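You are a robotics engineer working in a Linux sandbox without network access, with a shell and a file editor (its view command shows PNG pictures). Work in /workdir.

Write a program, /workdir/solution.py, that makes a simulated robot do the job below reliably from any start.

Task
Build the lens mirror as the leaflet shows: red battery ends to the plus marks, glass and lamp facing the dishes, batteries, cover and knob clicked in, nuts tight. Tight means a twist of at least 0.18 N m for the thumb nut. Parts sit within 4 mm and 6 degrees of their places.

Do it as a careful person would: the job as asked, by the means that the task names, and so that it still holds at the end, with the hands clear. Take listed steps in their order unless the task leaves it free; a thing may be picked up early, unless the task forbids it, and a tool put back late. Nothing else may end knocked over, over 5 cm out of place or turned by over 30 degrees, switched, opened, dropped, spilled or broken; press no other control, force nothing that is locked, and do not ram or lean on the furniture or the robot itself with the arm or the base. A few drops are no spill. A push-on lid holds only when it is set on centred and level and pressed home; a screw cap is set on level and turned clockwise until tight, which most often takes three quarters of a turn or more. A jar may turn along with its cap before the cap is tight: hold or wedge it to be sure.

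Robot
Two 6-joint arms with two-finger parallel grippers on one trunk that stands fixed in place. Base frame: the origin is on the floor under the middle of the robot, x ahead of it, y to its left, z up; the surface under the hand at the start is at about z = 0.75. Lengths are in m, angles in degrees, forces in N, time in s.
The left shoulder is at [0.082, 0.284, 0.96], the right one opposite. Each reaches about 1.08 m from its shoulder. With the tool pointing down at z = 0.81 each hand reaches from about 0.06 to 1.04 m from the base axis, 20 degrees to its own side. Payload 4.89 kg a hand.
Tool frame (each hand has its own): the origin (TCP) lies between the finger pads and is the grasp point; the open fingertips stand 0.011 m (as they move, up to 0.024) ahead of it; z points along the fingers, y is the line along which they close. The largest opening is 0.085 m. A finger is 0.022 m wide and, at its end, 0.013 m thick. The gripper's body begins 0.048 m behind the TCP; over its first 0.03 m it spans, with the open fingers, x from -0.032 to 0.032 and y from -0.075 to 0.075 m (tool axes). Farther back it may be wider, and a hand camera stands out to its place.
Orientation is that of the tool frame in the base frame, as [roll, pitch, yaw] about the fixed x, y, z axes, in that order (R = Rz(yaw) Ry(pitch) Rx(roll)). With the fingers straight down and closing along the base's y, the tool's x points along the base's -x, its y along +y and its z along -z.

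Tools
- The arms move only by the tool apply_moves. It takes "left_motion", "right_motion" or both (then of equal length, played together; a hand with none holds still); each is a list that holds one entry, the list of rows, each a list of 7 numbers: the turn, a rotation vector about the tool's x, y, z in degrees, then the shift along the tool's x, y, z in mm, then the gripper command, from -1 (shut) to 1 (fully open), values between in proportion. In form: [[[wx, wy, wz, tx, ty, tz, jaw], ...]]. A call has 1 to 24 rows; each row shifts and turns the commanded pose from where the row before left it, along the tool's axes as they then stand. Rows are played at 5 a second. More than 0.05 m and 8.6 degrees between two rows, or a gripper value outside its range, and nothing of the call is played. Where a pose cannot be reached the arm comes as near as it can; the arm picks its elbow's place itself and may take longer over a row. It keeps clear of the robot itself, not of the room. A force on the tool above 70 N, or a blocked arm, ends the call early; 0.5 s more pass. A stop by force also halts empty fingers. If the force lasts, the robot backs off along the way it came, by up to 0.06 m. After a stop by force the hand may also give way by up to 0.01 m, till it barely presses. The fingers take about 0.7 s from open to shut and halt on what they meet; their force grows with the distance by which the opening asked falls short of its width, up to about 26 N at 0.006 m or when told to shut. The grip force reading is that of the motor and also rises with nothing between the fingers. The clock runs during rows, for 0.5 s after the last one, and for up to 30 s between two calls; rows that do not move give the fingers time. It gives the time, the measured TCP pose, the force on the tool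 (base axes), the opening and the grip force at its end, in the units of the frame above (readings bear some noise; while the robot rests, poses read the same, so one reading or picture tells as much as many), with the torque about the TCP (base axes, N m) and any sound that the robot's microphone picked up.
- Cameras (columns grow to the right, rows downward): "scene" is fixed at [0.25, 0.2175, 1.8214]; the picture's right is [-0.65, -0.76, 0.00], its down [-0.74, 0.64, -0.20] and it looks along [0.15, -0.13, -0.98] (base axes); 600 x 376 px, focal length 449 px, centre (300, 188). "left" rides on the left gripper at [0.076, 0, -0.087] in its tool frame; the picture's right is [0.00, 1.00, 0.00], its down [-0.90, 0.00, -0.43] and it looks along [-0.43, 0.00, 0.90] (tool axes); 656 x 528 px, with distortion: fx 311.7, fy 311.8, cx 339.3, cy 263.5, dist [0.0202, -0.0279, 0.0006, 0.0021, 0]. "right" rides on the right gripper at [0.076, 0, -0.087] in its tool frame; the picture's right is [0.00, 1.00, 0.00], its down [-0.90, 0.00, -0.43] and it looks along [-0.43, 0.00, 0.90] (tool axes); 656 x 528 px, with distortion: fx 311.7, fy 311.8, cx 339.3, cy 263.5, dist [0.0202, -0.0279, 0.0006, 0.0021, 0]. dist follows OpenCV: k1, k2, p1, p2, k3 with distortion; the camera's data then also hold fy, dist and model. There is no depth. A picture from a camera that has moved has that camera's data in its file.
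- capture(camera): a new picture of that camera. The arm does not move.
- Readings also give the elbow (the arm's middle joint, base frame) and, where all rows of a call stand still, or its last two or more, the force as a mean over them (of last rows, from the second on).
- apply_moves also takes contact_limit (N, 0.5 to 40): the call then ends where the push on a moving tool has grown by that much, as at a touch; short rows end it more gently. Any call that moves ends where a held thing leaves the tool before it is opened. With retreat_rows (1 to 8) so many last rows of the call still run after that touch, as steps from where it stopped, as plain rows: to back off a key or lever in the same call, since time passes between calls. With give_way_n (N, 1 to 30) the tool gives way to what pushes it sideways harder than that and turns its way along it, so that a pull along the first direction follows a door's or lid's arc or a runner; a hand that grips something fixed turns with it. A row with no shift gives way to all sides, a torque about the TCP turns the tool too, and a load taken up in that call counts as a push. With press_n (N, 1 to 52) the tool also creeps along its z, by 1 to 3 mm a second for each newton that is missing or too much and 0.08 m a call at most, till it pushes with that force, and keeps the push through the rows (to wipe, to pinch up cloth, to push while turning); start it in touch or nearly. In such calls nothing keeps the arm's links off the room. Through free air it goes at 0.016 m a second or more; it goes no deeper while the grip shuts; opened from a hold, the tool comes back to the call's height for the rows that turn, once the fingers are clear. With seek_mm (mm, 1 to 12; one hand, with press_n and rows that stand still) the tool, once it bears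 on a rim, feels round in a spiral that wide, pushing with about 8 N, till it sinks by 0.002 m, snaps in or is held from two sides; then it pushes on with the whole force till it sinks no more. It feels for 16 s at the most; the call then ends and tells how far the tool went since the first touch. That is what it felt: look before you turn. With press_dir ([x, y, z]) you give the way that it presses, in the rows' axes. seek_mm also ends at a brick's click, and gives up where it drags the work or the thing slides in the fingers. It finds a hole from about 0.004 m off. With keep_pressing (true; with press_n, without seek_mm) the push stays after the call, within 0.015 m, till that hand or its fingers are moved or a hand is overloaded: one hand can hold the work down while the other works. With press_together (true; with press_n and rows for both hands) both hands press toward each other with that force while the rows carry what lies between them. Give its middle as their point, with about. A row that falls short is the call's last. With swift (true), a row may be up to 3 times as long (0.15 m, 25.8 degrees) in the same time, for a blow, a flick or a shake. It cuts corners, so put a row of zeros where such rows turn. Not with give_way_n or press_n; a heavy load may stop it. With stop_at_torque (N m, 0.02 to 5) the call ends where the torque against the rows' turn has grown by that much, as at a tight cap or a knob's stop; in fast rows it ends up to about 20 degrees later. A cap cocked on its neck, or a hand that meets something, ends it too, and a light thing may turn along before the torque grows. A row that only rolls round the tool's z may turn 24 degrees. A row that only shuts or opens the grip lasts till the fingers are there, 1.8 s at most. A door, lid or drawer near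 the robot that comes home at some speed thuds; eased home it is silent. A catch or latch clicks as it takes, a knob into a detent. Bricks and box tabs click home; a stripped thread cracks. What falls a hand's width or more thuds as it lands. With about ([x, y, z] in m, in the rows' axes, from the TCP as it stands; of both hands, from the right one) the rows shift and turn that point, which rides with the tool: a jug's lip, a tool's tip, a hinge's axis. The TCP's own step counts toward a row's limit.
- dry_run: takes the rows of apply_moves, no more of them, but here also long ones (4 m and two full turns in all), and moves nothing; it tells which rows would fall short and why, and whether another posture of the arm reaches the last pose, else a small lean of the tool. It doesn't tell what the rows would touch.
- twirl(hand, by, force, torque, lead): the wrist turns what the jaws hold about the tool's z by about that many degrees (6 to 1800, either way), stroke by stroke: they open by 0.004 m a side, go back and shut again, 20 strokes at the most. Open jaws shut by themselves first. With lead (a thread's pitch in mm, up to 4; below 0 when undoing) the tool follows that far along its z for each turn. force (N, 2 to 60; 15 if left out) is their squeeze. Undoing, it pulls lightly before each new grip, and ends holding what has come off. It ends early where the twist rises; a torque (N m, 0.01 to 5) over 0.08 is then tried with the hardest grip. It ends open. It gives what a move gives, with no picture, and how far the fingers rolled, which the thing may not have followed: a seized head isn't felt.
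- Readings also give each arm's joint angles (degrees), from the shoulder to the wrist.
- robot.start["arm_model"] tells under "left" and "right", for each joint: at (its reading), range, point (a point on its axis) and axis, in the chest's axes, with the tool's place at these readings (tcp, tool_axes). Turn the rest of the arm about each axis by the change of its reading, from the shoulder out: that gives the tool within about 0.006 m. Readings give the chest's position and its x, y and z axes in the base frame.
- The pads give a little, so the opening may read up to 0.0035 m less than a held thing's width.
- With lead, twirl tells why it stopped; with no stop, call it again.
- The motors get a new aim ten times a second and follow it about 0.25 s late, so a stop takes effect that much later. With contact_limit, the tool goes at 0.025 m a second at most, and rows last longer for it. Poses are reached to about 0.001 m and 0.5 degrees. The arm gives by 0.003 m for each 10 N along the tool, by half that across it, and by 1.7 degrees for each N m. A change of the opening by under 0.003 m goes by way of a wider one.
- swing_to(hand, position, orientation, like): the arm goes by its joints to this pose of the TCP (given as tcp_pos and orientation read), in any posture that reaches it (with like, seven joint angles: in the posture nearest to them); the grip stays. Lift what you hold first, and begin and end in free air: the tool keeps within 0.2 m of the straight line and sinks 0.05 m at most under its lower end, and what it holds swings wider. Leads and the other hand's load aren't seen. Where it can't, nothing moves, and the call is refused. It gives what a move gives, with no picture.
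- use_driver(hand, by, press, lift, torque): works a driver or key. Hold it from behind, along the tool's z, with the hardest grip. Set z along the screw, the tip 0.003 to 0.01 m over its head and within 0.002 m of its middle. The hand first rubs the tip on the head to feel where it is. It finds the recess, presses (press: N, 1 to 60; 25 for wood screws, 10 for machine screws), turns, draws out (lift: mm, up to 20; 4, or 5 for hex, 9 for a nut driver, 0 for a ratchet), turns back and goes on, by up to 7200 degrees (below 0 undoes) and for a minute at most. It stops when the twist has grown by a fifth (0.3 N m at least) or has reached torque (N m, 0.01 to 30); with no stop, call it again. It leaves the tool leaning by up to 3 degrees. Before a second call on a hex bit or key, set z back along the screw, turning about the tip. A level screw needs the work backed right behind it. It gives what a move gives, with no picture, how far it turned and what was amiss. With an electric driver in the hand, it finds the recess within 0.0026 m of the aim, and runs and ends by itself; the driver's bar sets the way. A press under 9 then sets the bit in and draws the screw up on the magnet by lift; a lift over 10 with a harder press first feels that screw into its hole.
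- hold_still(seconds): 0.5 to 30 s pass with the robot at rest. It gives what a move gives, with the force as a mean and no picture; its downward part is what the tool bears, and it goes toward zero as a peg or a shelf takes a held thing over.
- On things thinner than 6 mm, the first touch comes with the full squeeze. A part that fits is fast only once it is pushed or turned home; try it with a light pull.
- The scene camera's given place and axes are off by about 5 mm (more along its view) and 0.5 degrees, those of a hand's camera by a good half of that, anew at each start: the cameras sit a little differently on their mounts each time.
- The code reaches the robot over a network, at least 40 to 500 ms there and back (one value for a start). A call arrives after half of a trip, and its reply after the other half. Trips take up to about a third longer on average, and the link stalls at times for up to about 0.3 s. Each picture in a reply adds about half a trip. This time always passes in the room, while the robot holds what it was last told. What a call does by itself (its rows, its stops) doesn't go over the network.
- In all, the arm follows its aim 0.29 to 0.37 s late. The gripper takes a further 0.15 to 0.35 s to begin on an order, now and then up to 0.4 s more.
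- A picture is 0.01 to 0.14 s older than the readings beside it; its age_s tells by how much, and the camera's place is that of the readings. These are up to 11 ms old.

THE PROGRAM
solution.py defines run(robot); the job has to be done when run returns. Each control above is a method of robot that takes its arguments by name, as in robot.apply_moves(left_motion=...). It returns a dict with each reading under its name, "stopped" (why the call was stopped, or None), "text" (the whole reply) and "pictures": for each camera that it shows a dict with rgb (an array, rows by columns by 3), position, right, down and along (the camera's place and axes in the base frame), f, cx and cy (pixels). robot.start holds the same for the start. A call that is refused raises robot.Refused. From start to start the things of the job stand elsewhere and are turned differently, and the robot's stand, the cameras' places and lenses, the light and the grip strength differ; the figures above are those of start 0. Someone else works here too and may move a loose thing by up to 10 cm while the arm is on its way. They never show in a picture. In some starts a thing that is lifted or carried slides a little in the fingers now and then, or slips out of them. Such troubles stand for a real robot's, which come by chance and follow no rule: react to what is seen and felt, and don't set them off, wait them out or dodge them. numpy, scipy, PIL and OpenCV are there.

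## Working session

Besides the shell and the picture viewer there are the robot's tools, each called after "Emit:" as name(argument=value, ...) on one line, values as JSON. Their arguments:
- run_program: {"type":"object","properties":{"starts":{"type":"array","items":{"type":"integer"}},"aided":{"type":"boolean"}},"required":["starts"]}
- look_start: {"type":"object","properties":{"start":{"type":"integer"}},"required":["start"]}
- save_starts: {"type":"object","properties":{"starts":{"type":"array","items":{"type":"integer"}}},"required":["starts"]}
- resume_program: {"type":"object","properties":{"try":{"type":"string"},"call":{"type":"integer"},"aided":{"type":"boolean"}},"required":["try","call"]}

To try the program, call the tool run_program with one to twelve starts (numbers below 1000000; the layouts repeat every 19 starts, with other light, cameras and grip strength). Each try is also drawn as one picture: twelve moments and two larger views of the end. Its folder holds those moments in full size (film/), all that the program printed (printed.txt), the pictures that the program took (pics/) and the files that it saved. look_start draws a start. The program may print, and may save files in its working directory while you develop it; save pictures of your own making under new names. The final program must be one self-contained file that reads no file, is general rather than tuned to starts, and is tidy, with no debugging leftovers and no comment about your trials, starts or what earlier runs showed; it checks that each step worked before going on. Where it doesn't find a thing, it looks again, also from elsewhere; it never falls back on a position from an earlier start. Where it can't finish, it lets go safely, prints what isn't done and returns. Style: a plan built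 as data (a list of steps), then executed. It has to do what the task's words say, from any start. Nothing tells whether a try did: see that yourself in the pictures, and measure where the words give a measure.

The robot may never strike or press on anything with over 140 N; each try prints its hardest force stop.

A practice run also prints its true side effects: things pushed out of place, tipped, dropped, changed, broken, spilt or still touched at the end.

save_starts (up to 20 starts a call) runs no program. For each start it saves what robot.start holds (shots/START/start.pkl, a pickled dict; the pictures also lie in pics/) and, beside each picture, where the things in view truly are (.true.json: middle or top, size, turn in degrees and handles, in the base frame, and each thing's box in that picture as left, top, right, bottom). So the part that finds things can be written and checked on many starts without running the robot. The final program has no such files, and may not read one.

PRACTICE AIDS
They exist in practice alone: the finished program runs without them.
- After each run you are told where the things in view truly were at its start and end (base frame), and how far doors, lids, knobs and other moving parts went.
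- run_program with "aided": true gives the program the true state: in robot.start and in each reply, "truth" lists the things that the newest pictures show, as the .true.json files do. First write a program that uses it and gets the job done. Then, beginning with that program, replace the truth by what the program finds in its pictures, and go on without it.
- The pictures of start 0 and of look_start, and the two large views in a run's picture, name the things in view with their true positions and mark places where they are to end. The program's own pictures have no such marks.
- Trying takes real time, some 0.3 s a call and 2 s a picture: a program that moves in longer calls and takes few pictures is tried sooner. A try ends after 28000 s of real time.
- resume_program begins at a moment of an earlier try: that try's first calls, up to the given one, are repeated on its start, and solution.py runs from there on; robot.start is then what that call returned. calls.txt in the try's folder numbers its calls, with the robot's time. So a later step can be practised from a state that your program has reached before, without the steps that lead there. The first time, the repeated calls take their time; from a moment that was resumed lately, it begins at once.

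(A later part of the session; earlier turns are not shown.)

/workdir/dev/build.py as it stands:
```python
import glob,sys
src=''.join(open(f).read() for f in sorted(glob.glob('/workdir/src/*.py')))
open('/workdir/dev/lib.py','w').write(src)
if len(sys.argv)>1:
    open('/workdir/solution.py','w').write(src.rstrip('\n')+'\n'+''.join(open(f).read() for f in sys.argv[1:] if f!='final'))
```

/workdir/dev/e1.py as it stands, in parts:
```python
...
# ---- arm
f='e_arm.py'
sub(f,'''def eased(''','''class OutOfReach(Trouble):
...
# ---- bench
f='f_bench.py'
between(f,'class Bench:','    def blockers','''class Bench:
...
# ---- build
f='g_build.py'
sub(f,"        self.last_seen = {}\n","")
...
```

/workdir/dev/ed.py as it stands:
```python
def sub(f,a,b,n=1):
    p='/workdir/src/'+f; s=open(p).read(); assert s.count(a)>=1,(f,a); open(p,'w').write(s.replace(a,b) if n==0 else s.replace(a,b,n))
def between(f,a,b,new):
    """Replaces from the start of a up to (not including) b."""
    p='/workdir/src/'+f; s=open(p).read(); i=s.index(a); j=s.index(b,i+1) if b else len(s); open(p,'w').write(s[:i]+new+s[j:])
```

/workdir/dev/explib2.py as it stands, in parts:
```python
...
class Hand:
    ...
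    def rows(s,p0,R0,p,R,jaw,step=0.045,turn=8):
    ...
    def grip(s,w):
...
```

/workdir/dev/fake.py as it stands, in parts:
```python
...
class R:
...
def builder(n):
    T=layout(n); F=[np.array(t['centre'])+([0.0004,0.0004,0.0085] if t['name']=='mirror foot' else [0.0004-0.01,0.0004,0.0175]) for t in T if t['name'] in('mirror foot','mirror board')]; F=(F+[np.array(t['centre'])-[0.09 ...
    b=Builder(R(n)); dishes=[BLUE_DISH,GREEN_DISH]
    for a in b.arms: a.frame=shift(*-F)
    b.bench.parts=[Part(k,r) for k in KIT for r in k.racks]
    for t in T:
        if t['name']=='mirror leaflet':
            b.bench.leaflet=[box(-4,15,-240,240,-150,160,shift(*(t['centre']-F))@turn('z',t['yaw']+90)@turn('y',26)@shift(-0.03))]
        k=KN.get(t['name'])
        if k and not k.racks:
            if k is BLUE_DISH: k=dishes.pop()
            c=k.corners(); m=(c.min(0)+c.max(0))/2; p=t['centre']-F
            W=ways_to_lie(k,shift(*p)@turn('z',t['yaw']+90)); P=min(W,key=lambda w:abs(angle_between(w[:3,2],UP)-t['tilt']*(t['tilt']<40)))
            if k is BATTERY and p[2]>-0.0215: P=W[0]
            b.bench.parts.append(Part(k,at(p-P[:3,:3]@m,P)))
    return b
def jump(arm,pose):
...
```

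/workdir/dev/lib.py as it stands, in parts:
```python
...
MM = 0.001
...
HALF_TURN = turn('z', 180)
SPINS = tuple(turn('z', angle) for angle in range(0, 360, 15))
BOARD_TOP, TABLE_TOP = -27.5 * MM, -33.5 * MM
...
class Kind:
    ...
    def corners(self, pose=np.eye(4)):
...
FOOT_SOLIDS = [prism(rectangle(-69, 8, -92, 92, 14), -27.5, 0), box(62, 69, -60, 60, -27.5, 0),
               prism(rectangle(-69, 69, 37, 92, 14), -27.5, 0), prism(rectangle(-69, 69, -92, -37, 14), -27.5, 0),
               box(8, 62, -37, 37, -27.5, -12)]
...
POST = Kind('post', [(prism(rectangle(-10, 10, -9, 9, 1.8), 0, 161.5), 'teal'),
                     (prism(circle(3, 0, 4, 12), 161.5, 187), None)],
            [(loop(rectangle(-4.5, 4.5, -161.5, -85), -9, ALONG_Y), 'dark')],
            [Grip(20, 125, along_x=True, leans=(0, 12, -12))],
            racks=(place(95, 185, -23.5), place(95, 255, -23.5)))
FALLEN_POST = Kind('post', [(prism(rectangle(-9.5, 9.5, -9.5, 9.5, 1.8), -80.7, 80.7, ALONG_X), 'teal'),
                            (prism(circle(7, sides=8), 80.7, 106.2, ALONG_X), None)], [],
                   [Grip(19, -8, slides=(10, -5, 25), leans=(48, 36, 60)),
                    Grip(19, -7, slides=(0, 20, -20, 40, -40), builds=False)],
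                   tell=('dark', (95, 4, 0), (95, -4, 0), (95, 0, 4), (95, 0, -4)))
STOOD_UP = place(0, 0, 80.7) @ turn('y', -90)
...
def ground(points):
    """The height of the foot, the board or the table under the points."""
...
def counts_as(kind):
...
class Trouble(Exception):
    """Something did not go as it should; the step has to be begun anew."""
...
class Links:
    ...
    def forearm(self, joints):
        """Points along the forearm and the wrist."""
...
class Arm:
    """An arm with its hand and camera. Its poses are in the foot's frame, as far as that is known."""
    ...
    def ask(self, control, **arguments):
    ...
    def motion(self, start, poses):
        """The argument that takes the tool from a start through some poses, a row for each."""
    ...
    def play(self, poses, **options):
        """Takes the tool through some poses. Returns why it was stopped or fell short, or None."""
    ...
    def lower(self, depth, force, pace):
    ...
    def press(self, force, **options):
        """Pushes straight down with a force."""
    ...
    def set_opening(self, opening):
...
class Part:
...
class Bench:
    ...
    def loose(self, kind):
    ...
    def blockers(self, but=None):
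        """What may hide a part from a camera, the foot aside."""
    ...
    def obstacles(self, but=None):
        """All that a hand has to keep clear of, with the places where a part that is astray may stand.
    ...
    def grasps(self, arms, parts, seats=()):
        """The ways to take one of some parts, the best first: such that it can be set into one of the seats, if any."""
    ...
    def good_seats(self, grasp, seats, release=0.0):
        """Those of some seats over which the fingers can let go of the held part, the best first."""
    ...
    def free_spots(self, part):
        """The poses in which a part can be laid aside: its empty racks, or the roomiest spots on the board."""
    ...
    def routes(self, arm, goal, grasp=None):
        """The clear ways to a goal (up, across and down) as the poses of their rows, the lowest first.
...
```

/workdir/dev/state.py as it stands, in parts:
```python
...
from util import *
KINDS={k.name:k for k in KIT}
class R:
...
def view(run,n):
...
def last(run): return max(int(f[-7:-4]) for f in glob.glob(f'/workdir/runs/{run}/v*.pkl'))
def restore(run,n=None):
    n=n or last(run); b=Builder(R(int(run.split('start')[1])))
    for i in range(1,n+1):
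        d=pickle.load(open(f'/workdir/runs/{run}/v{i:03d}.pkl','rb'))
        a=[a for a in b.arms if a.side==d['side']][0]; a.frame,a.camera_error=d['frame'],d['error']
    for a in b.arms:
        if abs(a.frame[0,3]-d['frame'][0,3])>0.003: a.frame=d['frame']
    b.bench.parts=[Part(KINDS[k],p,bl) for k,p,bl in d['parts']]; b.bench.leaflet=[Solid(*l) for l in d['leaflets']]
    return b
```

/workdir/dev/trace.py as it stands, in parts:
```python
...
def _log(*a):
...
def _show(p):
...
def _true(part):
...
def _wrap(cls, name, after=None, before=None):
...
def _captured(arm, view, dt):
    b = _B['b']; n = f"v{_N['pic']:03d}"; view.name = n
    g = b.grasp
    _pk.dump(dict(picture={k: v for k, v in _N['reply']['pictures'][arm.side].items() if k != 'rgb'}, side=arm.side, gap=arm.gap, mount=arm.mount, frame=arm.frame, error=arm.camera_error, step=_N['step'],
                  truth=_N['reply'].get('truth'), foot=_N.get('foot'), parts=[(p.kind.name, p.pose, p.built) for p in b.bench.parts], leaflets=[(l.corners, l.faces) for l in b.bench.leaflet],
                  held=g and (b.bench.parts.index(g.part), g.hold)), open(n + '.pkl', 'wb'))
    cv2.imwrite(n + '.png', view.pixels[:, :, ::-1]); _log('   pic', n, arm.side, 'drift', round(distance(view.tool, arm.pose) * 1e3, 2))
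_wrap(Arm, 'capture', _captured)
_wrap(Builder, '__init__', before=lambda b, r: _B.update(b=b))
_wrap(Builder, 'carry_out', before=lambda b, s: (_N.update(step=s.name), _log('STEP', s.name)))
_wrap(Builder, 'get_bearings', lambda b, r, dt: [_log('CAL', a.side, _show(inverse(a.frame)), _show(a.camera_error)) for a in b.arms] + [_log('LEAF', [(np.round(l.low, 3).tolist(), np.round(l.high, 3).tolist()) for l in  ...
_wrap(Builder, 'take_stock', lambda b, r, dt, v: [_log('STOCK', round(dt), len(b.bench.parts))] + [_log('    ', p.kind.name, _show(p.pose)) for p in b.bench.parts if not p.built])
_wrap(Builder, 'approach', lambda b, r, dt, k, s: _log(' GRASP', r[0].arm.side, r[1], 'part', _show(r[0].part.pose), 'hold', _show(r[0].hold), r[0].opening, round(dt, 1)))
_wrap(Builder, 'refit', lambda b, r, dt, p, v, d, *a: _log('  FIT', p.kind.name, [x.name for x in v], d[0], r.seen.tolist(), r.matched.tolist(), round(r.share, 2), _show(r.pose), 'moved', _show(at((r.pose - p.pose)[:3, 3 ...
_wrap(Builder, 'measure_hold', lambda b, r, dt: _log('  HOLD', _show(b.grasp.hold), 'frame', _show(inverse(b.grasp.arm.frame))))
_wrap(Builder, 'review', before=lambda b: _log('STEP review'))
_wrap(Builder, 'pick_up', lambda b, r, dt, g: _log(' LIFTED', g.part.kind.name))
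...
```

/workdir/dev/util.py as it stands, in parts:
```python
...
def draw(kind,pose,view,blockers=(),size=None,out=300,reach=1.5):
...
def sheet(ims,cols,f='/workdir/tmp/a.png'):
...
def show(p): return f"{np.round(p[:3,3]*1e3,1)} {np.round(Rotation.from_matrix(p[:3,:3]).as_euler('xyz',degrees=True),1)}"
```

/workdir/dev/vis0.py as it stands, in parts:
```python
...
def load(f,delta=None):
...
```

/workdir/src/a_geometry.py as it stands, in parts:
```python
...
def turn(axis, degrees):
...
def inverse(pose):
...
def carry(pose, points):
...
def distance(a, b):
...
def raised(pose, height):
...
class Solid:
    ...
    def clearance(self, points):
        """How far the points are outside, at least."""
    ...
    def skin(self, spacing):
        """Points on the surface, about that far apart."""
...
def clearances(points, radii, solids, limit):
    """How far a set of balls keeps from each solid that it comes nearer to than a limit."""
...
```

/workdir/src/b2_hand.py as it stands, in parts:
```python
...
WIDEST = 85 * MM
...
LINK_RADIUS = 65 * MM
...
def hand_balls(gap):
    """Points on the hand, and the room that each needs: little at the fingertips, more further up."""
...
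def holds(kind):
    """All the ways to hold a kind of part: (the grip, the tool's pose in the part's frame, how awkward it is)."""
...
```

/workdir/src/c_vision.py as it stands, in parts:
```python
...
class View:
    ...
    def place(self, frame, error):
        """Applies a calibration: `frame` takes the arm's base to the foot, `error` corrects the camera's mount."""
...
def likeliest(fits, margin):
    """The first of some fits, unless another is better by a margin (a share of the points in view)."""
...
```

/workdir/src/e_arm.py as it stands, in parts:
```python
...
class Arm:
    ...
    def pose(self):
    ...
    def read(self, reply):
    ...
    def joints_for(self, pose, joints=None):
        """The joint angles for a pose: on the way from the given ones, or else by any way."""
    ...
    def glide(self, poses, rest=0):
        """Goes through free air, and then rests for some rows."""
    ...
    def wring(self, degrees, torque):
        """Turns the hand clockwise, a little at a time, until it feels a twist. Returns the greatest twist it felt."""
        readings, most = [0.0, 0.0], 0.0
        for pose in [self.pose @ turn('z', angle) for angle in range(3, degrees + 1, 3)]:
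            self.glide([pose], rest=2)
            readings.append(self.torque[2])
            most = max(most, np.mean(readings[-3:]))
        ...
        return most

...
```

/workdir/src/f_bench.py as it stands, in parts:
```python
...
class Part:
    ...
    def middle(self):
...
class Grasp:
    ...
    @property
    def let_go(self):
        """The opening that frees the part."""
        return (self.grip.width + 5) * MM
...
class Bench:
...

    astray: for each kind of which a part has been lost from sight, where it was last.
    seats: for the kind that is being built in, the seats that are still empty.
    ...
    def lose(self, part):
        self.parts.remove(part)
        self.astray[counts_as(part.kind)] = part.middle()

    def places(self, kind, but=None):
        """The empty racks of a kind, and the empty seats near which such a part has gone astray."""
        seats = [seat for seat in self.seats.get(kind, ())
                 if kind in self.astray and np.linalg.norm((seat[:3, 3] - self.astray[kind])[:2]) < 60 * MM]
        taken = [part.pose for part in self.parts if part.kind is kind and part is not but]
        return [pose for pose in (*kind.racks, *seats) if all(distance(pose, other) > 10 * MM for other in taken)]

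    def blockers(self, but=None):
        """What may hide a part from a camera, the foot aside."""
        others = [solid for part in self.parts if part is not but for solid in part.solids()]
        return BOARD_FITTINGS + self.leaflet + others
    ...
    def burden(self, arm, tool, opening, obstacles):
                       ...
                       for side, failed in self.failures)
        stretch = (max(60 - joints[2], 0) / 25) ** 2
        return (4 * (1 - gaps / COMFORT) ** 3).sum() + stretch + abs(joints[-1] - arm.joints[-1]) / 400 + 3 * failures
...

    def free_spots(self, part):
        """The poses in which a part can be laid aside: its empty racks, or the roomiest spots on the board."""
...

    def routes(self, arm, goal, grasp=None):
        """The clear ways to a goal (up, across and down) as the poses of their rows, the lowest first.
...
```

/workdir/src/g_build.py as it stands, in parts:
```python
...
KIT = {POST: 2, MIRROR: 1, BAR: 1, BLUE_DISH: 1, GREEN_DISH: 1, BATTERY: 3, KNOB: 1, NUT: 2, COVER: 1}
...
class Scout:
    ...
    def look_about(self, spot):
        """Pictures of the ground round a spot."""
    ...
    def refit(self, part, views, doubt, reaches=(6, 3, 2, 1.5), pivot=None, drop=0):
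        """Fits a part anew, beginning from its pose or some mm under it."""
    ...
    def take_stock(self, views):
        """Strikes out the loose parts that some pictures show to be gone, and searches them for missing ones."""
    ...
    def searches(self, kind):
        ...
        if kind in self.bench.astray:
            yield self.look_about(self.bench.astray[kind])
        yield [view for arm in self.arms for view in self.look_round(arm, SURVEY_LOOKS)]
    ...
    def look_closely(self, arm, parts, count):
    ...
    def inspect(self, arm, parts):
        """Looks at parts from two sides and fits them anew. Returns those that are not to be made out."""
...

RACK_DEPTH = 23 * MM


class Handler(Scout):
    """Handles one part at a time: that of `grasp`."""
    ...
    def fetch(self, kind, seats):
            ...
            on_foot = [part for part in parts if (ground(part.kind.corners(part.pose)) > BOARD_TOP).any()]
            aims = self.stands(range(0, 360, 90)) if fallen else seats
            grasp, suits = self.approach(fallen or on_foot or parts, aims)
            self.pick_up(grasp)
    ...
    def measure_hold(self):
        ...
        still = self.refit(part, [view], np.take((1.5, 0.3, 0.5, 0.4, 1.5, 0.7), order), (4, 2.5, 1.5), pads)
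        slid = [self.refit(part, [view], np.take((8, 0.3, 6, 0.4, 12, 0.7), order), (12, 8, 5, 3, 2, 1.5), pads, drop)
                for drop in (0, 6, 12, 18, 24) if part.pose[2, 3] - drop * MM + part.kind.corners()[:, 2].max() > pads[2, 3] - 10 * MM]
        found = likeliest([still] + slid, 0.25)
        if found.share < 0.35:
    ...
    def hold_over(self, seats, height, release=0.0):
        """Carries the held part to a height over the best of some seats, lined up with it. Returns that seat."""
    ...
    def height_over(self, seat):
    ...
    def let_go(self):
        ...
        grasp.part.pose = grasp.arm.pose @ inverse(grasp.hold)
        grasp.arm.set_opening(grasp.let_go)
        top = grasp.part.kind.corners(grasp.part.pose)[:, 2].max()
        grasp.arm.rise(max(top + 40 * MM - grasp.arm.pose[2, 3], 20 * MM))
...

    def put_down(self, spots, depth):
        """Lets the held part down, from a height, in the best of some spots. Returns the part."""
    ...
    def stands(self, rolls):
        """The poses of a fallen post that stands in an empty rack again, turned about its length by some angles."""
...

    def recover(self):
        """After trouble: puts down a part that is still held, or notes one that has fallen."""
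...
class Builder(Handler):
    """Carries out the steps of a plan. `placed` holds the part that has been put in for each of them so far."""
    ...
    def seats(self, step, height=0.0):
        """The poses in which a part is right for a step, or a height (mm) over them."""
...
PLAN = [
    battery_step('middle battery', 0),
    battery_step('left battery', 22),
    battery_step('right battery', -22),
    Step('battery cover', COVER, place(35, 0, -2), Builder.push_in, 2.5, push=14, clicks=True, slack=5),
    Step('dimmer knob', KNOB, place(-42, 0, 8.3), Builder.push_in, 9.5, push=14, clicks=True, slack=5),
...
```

```bash
cd /workdir/dev && cat > e2.py <<'E'
from ed import *
between('e_arm.py','        for pose in [self.pose @ turn(','            readings.append','''        for _ in range(degrees // 3):
            self.glide([self.pose @ turn('z', 3)], rest=2)
''')
f='g_build.py'
between(f,"        slid = [self.refit(","        found = likeliest([still]",'''        overlap = (part.kind.corners(part.pose)[:, 2].max() - pads[2, 3]) / MM + 8
        slid = [self.refit(part, [view], np.take((8, 0.3, 6, 0.4, 12, 0.7), order), (12, 8, 5, 3, 2, 1.5), pads, drop)
                for drop in np.arange(0, min(overlap - 4, 37), 6)]
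''')
s=open('trace.py').read()
s=s.replace("before=lambda b, r: _B.update(b=b)","before=lambda b, r, p: _B.update(b=b)")
s=s.replace("lambda b, r, dt, p, v, d, *a: _log('  FIT'","lambda b, r, dt, p, v, d, *a, **k: (len(a) > 2 or k) and r.share < 0.6 and (k.get('drop') or a[2:3] not in ((), (0,))) or _log('  FIT'")
s=s.replace("parts=[(p.kind.name, p.pose, p.built)","parts=[(p.kind.name + '!' * (p.kind is FALLEN_POST), p.pose, p.built)")
s=s.replace("[_log('    ', p.kind.name, _show(p.pose)) for p","[_log('    ', p.kind.name + '!' * (p.kind is FALLEN_POST), _show(p.pose), _true(p)) for p")
s=s.replace("_wrap(Builder, 'review'","_wrap(Arm, 'wring', lambda a, r, dt, *x: _log(' WRUNG', round(r, 3)))\n_wrap(Builder, 'find_for', lambda b, r, dt, k: _log(' placed', [s.name for s in b.placed if s.kind is k]))\n_wrap(Builder, 'review'")
open('trace.py','w').write(s)
s=open('state.py').read()
s=s.replace("KINDS={k.name:k for k in KIT}","KINDS={k.name:k for k in KIT}; KINDS['post!']=FALLEN_POST").replace("Builder(R(int(run.split('start')[1])))","Builder(R(int(run.split('start')[1])),PLAN)")
open('state.py','w').write(s)
s=open('fake.py').read().replace("Builder(R(n))","Builder(R(n),PLAN)"); open('fake.py','w').write(s)
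E
python e2.py && python build.py && cat > t_x.py <<'E'
from state import *
from fake import jump
run='012_start3'
b=restore(run,59); V=[view(run,n) for n in (59,60,61)]
print([(p.kind.name,p.built) for p in b.bench.parts if not p.built])
b.bench.astray[POST]=np.array([0.19,0.07,0]); t=time.time()
b.take_stock(V); print(time.time()-t)
for p in b.bench.loose(POST): print(p.kind is FALLEN_POST, show(p.pose))
p=[p for p in b.bench.parts if p.kind is FALLEN_POST][0]
f=b.refit(p,V,(1,1,1,1,1,1)); print(f.seen,f.matched)
sheet([draw(p.kind,p.pose,v,b.bench.blockers(p),out=400) for v in V],3)
for a in b.arms: jump(a,a.home)
def plan():
    for aims in (b.stands(range(0,360,90)),()):
        t=time.time(); g=next(b.bench.grasps(b.arms,[p],aims),None); print(time.time()-t, g and (g.arm.side,show(g.hold),g.opening))
        if g: return g
g=plan()
t=time.time(); S=b.bench.free_spots(p); print(time.time()-t,[show(s) for s in S[:4]])
for s in S[:2]:
  for w in (np.eye(4),HALF_TURN):
    p.pose=s@w; print(show(p.pose)); g=plan()
    for rolls in ((90,270),(0,180)):
        seat=next(b.bench.good_seats(g,b.stands(rolls)),None)
        if seat is None: print('   none'); continue
        jump(g.arm,raised(p.pose@g.hold,0.03)); t=time.time(); r=next(b.bench.routes(g.arm,raised(seat,0.043)@g.hold,g),None)
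        print('   ',show(seat@g.hold),r and len(r),round(time.time()-t,1), np.round(g.arm.joints_for(seat@g.hold)))
        jump(g.arm,g.arm.home)
E
python t_x.py
```

```text
[('post', False), ('mirror', False), ('lamp bar', False), ('nut', False), ('nut', False)]
4.218251705169678
False [ 94.9 185.  -24.7] [-0.  -0.   0.5]
True [198.3  71.5 -23.7] [  1.4  -0.  -75.8]
[140 140 140] [137  91 136]
1.5194284915924072 None
1.8995320796966553 ('left', '[-40.    0.   16.9] [180.   0. 180.]', 0.031)
0.3090512752532959 ['[-20. 200. -18.] [ 0.  0. 90.]', '[ 20. 140. -18.] [0. 0. 0.]', '[  0. 180. -18.] [ 0.  0. 90.]', '[ 20. 180. -18.] [ 0.  0. 90.]']
[-20. 200. -18.] [ 0.  0. 90.]
1.2654731273651123 ('left', '[ 2.6  0.  17.8] [180. -36. 180.]', 0.025)
    [ 95.  272.8  59.8] [180.  54.  90.] 44 1.5 [ -29.   14.  134.  113.   45. -134.]
   none
[-20. 200. -18.] [  0.   0. -90.]
0.930877685546875 ('left', '[17.6  0.  17.8] [180. -36. 180.]', 0.025)
    [ 95.  272.8  74.8] [180.  54.  90.] 22 0.5 [ -29.   11.  133.  110.   45. -134.]
   none
[ 20. 140. -18.] [0. 0. 0.]
3.239746332168579 None
0.9238901138305664 ('left', '[-0.   0.  16.9] [180.   0. 180.]', 0.031)
   none
   none
[ 20. 140. -18.] [  0.   0. 180.]
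2.457566022872925 ('left', '[ 2.6  0.  17.8] [180. -36. 180.]', 0.025)
    [ 95.  272.8  59.8] [180.  54.  90.] 34 0.6 [ -29.   14.  134.  113.   45. -134.]
   none
```

View /workdir/tmp/a.png

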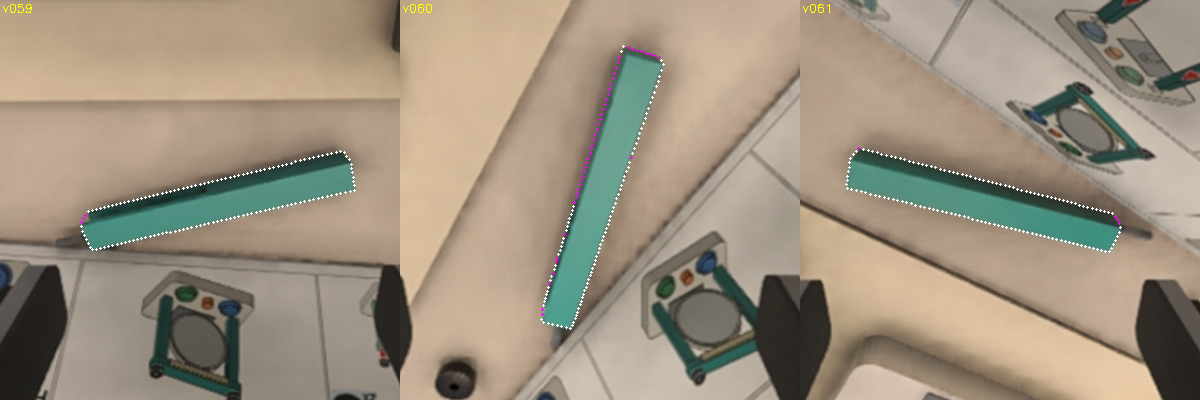

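```bash
cd /workdir/dev && cat > t_y.py <<'E'
from state import *
from fake import jump
run='012_start3'
b=restore(run,59)
p=Part(FALLEN_POST,place(-20,200,-18,90)); b.bench.parts.append(p)
for a in b.arms: jump(a,a.home)
obs=b.bench.obstacles(p)
H=[(h,c) for g,h,c in holds(FALLEN_POST) if g.builds and h[2,0]>0 and h[0,2]<0]
print(b.arms[0].links.limits, inverse(b.arms[0].frame)[:3,3])
for hold,c in sorted(H,key=lambda x:x[1])[:9:1]:
  if abs(hold[0,3]-H[0][0][0,3])>0.012: continue
  print(show(hold))
  for seat in b.stands((0,180)):
    for a in b.arms:
        tool=seat@hold; j=a.joints_for(tool)
        if j is None: print('   ',a.side,show(tool),'noik'); continue
        pts,rad=hand_balls(0.024); P=carry(tool,pts); o=[]
        for s in obs:
            c=s.clearance(P)-rad
            if c.min()<0.001: o.append((np.round(s.low*1e3).tolist(),np.round(pts[c.argmin()]*1e3).tolist(),round(c.min()*1e3,1)))
        F=carry(a.frame,a.links.forearm(j)); f=[(np.round(s.low*1e3).tolist(),round((s.clearance(F).min()-LINK_RADIUS)*1e3)) for s in obs if s.clearance(F).min()<LINK_RADIUS]
        print('   ',a.side,show(tool),o[:2],f,np.round(j))
E
python t_y.py 2>&1 | cut -c1-250 | head -40
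```

```text
[[-165.  165.]
 [ -90.  107.]
 [   7.  159.]
 [ -61.  268.]
 [-165.  165.]
 [-170.  170.]] [0.37399476 0.02866271 0.78460283]
[17.6  0.  17.8] [180. -36. 180.]
    left [ 77.2 255.   74.8] [180.  54. 180.] noik
    right [ 77.2 255.   74.8] [180.  54. 180.] [] [] [ 64.  54.  79. 163. 137.  50.]
    left [112.8 255.   74.8] [180.  54.  -0.] noik
    right [112.8 255.   74.8] [180.  54.  -0.] noik
[17.6  0.  19.3] [180. -36. 180.]
    left [ 75.7 255.   74.8] [180.  54. 180.] noik
    right [ 75.7 255.   74.8] [180.  54. 180.] [] [] [ 64.  53.  79. 163. 137.  50.]
    left [114.3 255.   74.8] [180.  54.  -0.] noik
    right [114.3 255.   74.8] [180.  54.  -0.] noik
[19.6  0.  16.2] [180. -48. 180.]
    left [ 78.8 255.   76.8] [180.  42. 180.] [] [] [  1.  18. 158. 218.  90.   0.]
    right [ 78.8 255.   76.8] [180.  42. 180.] [] [] [ 61.  49.  78. 150. 126.  54.]
    left [111.2 255.   76.8] [180.  42.  -0.] noik
    right [111.2 255.   76.8] [180.  42.  -0.] noik
```

```bash
cd /workdir/dev && cat > e3.py <<'E'
from ed import *
f='f_bench.py'
sub(f,"astray: for each kind of which a part has been lost from sight, where it was last.","astray: for each kind of which a part has been lost from sight, that part as it was last.")
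between(f,"        self.astray[counts_as(part.kind)] =","    def blockers",'''        self.astray[counts_as(part.kind)] = part

    def places(self, kind, but=None):
        """The empty racks of a kind; if such a part is astray, also where it stood and the empty seats near there."""
        places, lost = list(kind.racks), self.astray.get(kind)
        if lost:
            places += [seat for seat in self.seats.get(kind, ()) if np.linalg.norm((seat - lost.pose)[:2, 3]) < 60 * MM]
            places += [lost.pose] if lost.kind.racks else []
        taken = [part.pose for part in self.parts if part.kind is kind and part is not but]
        return [pose for pose in places if all(distance(pose, other) > 10 * MM for other in taken)]

''')
between(f,"    def free_spots(","    def routes(",'''    def free_spots(self, part, stance=np.eye(4)):
        """The poses in which a part can be set down: in its empty racks, or in a stance where the board is roomiest."""
        kind = part.kind
        spins = SPINS[::3] if kind.twins is SPINS else (np.eye(4), HALF_TURN)
        if kind.racks:
            return [rack @ spin for rack in self.places(kind, but=part) for spin in spins]
        others = self.blockers(part) + FOOT_SOLIDS
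        spots = [raised(place(x, y, 0, yaw), BOARD_TOP - kind.corners(stance)[:, 2].min())
                 for x in range(-80, 101, 20) for y in range(-280, 281, 20) for yaw in (0, 90)]
        spots = [spot for spot in spots if (ground(kind.corners(spot @ stance)) == BOARD_TOP).all()]

        def room(spot):
            """How far the part would be from others, and the hand over it from tall ones."""
            points = np.r_[carry(spot @ stance, kind.skin[::3]), carry(spot, np.array([[0, 0, 0.09]]))]
            gaps = clearances(points, np.r_[np.zeros(len(points) - 1), 0.06], others, 0.04)
            return gaps.min(initial=0.04) - 0.02 * distance(spot, part.pose)

        return [spot @ spin @ stance for spot in sorted(spots, key=room, reverse=True)[:30:3] for spin in spins]

''')
f='g_build.py'
sub(f,"self.look_about(self.bench.astray[kind])","self.look_about(self.bench.astray[kind].middle())")
sub(f,"RACK_DEPTH = 23 * MM\n\n\n","")
sub(f,"aims = self.stands(range(0, 360, 90)) if fallen else seats","aims = self.bench.free_spots(fallen[0], STOOD_UP) if fallen else seats")
sub(f,"fallen or on_foot or parts","fallen[:1] or on_foot or parts")
sub(f,'''    def let_go(self):
        """Opens the fingers and draws them clear of the part. Returns the part."""''','''    def let_go(self, spare=0.0):
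        """Opens the fingers, with some room to spare, and draws them clear of the part. Returns the part."""''')
sub(f,"        grasp.arm.set_opening(grasp.let_go)\n        top =","        grasp.arm.set_opening(grasp.let_go + spare)\n        top =")
between(f,"    def put_down(","    def recover(",'''    def put_down(self, stance=np.eye(4)):
        """Sets the held part down where there is room round it, or back into a rack. Returns the part."""
        arm, part = self.grasp.arm, self.grasp.part
        depth = (28 if part.kind.racks else 10) * MM
        spot = self.hold_over(self.bench.free_spots(part, stance), depth)
        arm.lower(depth + 3 * MM, 3, 2 * MM)
        if part.kind.racks and self.height_over(spot) > 5 * MM:
            arm.press(8, seek_mm=4)
        return self.let_go(10 * MM)

    def lay_aside(self):
        arm = self.grasp.arm
        for part in self.inspect(arm, [self.put_down()]):
            self.bench.lose(part)

    def stand_up(self):
        """Stands a fallen post on its end. The fingers tell which of its sides they hold, pictures where its groove is."""
        arm = self.grasp.arm
        roll = turn('z', 90 if arm.gap > 18.9 * MM else 0)
        part = self.put_down(STOOD_UP)
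        part.kind, part.pose = POST, part.pose @ inverse(STOOD_UP) @ roll
        views = self.look_closely(arm, [part], 3)
        self.bench.lose(part)
        self.take_stock(views)

''')
E
python e3.py && python build.py && cat > t_x.py <<'E'
from state import *
from fake import jump
run='012_start3'
b=restore(run,59); V=[view(run,n) for n in (59,60,61)]
b.bench.astray[POST]=Part(POST,place(190,70,18)); t=time.time()
b.take_stock(V); print(time.time()-t)
p=[p for p in b.bench.parts if p.kind is FALLEN_POST][0]
for a in b.arms: jump(a,a.home)
def plan():
    for aims in (b.bench.free_spots(p,STOOD_UP),()):
        t=time.time(); g=next(b.bench.grasps(b.arms,[p],aims),None); print(round(time.time()-t,1), g and (g.arm.side,show(g.hold),g.opening))
        if g: return g
g=plan()
t=time.time(); S=b.bench.free_spots(p)
for s in S[:6]:
        p.pose=s; print(show(p.pose)); g=plan()
        seat=next(b.bench.good_seats(g,b.bench.free_spots(p,STOOD_UP)),None)
        if seat is None: print('   none'); continue
        jump(g.arm,raised(p.pose@g.hold,0.03)); t=time.time(); r=next(b.bench.routes(g.arm,raised(seat,0.025)@g.hold,g),None)
        print('   ',show(seat@g.hold),r and len(r),round(time.time()-t,1), np.round(g.arm.joints_for(seat@g.hold)))
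        jump(g.arm,g.arm.home)
E
python t_x.py
```

```text
3.3394935131073
1.5 None
1.9 ('left', '[-40.    0.   16.9] [180.   0. 180.]', 0.031)
[-20. 200. -18.] [ 0.  0. 90.]
1.2 ('left', '[ 2.6  0.  17.8] [180. -36. 180.]', 0.025)
    [ -80.  -222.2   55.8] [180.  54.  90.] 43 0.5 [ 44.  40. 123. 207.  55. -31.]
[-20. 200. -18.] [  0.   0. -90.]
0.8 ('left', '[17.6  0.  17.8] [180. -36. 180.]', 0.025)
    [ -80.  -222.2   70.8] [180.  54.  90.] 21 0.2 [ 44.  37. 123. 205.  55. -31.]
[ 20. 140. -18.] [0. 0. 0.]
4.4 None
0.6 ('left', '[-0.   0.  16.9] [180.   0. 180.]', 0.031)
   none
[ 20. 140. -18.] [  0.   0. 180.]
1.6 ('left', '[ 2.6  0.  17.8] [180. -36. 180.]', 0.025)
    [ -80.  -222.2   55.8] [180.  54.  90.] 32 0.2 [ 44.  40. 123. 207.  55. -31.]
[  0. 180. -18.] [ 0.  0. 90.]
1.3 ('left', '[17.6  0.  17.8] [180. -36. 180.]', 0.031)
    [ -80.  -222.2   70.8] [180.  54.  90.] 43 0.4 [ 44.  37. 123. 205.  55. -31.]
[  0. 180. -18.] [  0.   0. -90.]
0.4 ('left', '[17.6  0.  17.8] [180. -36. 180.]', 0.031)
    [ -80.  -222.2   70.8] [180.  54.  90.] 21 0.2 [ 44.  37. 123. 205.  55. -31.]
```

```bash
cd /workdir/dev && cat > e4.py <<'E'
from ed import *
f='f_bench.py'
sub(f,"        spots = [spot for spot in spots if (ground(kind.corners(spot @ stance)) == BOARD_TOP).all()]",
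"""        spots = [spot for spot in spots
                 if (ground(kind.corners(spot @ stance)) == BOARD_TOP).all() and distance(spot, part.pose) > 30 * MM]""")
sub(f,"others, 0.04)\n            return gaps.min(initial=0.04) - 0.02 * distance(spot, part.pose)","others, 0.03)\n            return gaps.min(initial=0.03) - 0.04 * distance(spot, part.pose) - 0.05 * abs(spot[0, 3])")
E
python e4.py && python build.py && python t_x.py && cat > drop.py <<'E'


# ===== forced drops, to practise the recovery =====
_Q = {}
def _forced(arm, poses, rest=0, _glide0=Arm.glide):
    b = _B['b']; g = b.grasp; step = _N['step']
    if 'rng' not in _Q: _Q['rng'] = np.random.default_rng(_SEED + int(abs(b.arms[0].frame[1, 3]) * 1e4))
    if not (g and len(poses) > 6 and step in _DROPS and step not in _Q): return _glide0(arm, poses, rest)
    _Q[step] = 1; way = _DROPS[step]; rng = _Q['rng']
    left = np.array([np.linalg.norm((p - poses[-1])[:2, 3]) for p in poses]) * 1e3
    d = rng.choice(way) if way[-1] > 1 else rng.uniform(*way) * left[0]
    k = int(np.argmax(left <= d + 0.01)); poses = (poses + poses[-1:] * 6)[:k + (5 if d == 0 else 2)]
    if len(poses) > 24: _glide0(arm, poses[:-20]); poses = poses[-20:]
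    m = arm.motion(arm.pose, poses); rows = m[arm.side + '_motion'][0]; arm.opening = (g.grip.width + 8) * MM
    for row in rows[-3 if d else -2:]: row[6] = 2 * arm.opening / WIDEST - 1
    _log('FORCED', step, 'at', round(d), 'of', round(left[0]))
    arm.read(arm.ask('apply_moves', **m)); arm.play([arm.pose] * 3)
    raise Trouble('forced drop')
Arm.glide = _forced
E
cat > drop_bat.py <<'E'
_SEED = 1; _DROPS = {n + ' battery': (0, 8, 15, 25, 35, 50, 70) for n in ('middle', 'left', 'right')}
del PLAN[4:]
E
python build.py trace.py drop.py drop_bat.py; cat > t_stock.py <<'E'
from state import *
for s in sys.argv[1:]:
    run='012_start'+s
    n=int([l for l in open(f'/workdir/runs/{run}/trace.txt').read().split('STOCK')[0].split('\n') if 'pic v' in l][-1].split('pic v')[1][:3])
    b=restore(run,n+1); old=b.bench.parts; V=[view(run,i) for i in range(1,n+1)]
    for v in V:
        a=[a for a in b.arms if a.side==v.d['side']][0]; v.place(a.frame,a.camera_error)
    b.bench.parts=[]; t=time.time(); b.take_stock(V)
    print(s,len(old),len(b.bench.parts),round(time.time()-t),[(p.kind.name,round(min([distance(p.pose,o.pose) for o in old if o.kind is p.kind]+[1])*1e3,1)) for p in b.bench.parts if min([distance(p.pose,o.pose) for o in old if o.kind is p.kind]+[1])>0.0006],flush=True)
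E
(python t_stock.py 1 2 3 4 5 6 & python t_stock.py 9 10 12 13 14 18; wait)
```

```text
3.445382833480835
1.9 None
1.7 ('left', '[-40.    0.   16.9] [180.   0. 180.]', 0.031)
[  0. 200. -18.] [ 0.  0. 90.]
0.8 ('left', '[ 2.6  0.  17.8] [180. -36. 180.]', 0.031)
    [-17.8 160.   55.8] [180.  54. 180.] None 20.4 [ 34.  43. 158. 250. 117.  22.]
[  0. 200. -18.] [  0.   0. -90.]
0.9 ('left', '[32.6  0.  17.8] [180. -36. 180.]', 0.031)
    [-17.8 140.   85.8] [180.  54. 180.] 33 0.1 [ 38.  30. 157. 234. 120.  25.]
[  0. 140. -18.] [0. 0. 0.]
5.9 None
0.8 ('left', '[-0.   0.  16.9] [180.   0. 180.]', 0.031)
   none
[  0. 140. -18.] [  0.   0. 180.]
2.1 ('left', '[32.6  0.  17.8] [180. -36. 180.]', 0.025)
    [-20.  197.8  85.8] [180.  54.  90.] 33 0.1 [ -27.   -7.  151.  111.   44. -132.]
[  0. 180. -18.] [ 0.  0. 90.]
1.2 ('left', '[17.6  0.  17.8] [180. -36. 180.]', 0.031)
    [-17.8 120.   70.8] [180.  54. 180.] 32 0.1 [ 42.  33. 154. 233. 123.  28.]
[  0. 180. -18.] [  0.   0. -90.]
0.9 ('left', '[17.6  0.  17.8] [180. -36. 180.]', 0.031)
    [-17.8 120.   70.8] [180.  54. 180.] 32 0.1 [ 42.  33. 154. 233. 123.  28.]
9 13 12 30 [('post', 5.6), ('post', 2.9), ('blue dish', 0.7), ('battery', 4.9), ('battery', 1.4), ('cover', 4.2)]
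1 13 12 32 [('mirror', 4.0), ('lamp bar', 4.9), ('knob', 1.0)]
10 13 13 32 [('mirror', 1.7), ('lamp bar', 2.3), ('blue dish', 2.9), ('green dish', 1.7), ('knob', 1.8), ('cover', 4.1)]
2 13 11 35 [('mirror', 8.9), ('blue dish', 8.5), ('knob', 0.7)]
12 13 13 30 [('post', 0.7), ('mirror', 2.5), ('lamp bar', 4.7), ('blue dish', 0.9), ('knob', 0.7)]
3 13 13 30 [('mirror', 6.0), ('lamp bar', 5.6), ('green dish', 6.2), ('battery', 5.9), ('nut', 6.2)]
13 13 10 25 [('mirror', 2.9), ('blue dish', 1.2), ('nut', 0.6)]
4 13 13 29 [('mirror', 1.6), ('lamp bar', 1.6), ('blue dish', 2.4), ('knob', 2.5), ('nut', 1.7)]
14 13 13 27 [('post', 1.0), ('mirror', 4.6), ('lamp bar', 4.5), ('blue dish', 5.6), ('green dish', 4.0), ('battery', 1.8), ('battery', 2.2)]
5 13 11 26 [('post', 9.4), ('post', 3.3), ('mirror', 1.0), ('blue dish', 3.8), ('green dish', 0.8), ('battery', 0.7), ('battery', 6.1), ('nut', 6.0), ('cover', 7.4)]
18 13 11 36 [('mirror', 6.2), ('knob', 3.7), ('cover', 0.8)]
6 13 12 37 [('mirror', 2.8), ('lamp bar', 3.4), ('blue dish', 0.9), ('knob', 1.6)]
```

```bash
cd /workdir/dev && python - <<'E'
from ed import *
sub('f_bench.py',"stretch = (max(60 - joints[2], 0) / 25) ** 2","stretch = max((60 - joints[2]) / 25, (joints[2] - 145) / 15, 0) ** 2")
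s=open('t_stock.py').read()
s=s.replace("""    for v in V:
        a=[a for a in b.arms if a.side==v.d['side']][0]; v.place(a.frame,a.camera_error)
""","""    C={}
    for i in range(n+1,last(run)+1):
        d=pickle.load(open(f'/workdir/runs/{run}/v{i:03d}.pkl','rb')); C.setdefault(d['side'],(d['frame'],d['error']))
    for v in V: v.place(*C[v.d['side']])
""")
open('t_stock.py','w').write(s)
E
python build.py trace.py drop.py drop_bat.py; (python t_stock.py 1 2 3 4 5 6 & python t_stock.py 9 10 12 13 14 18; wait)
```

```text
9 13 13 30 []
1 13 13 31 []
10 13 13 34 []
2 13 13 35 []
12 13 13 34 []
3 13 13 31 []
13 13 13 39 []
4 13 13 40 []
5 13 13 35 []
14 13 13 37 []
18 13 13 36 []
6 13 13 36 []
```

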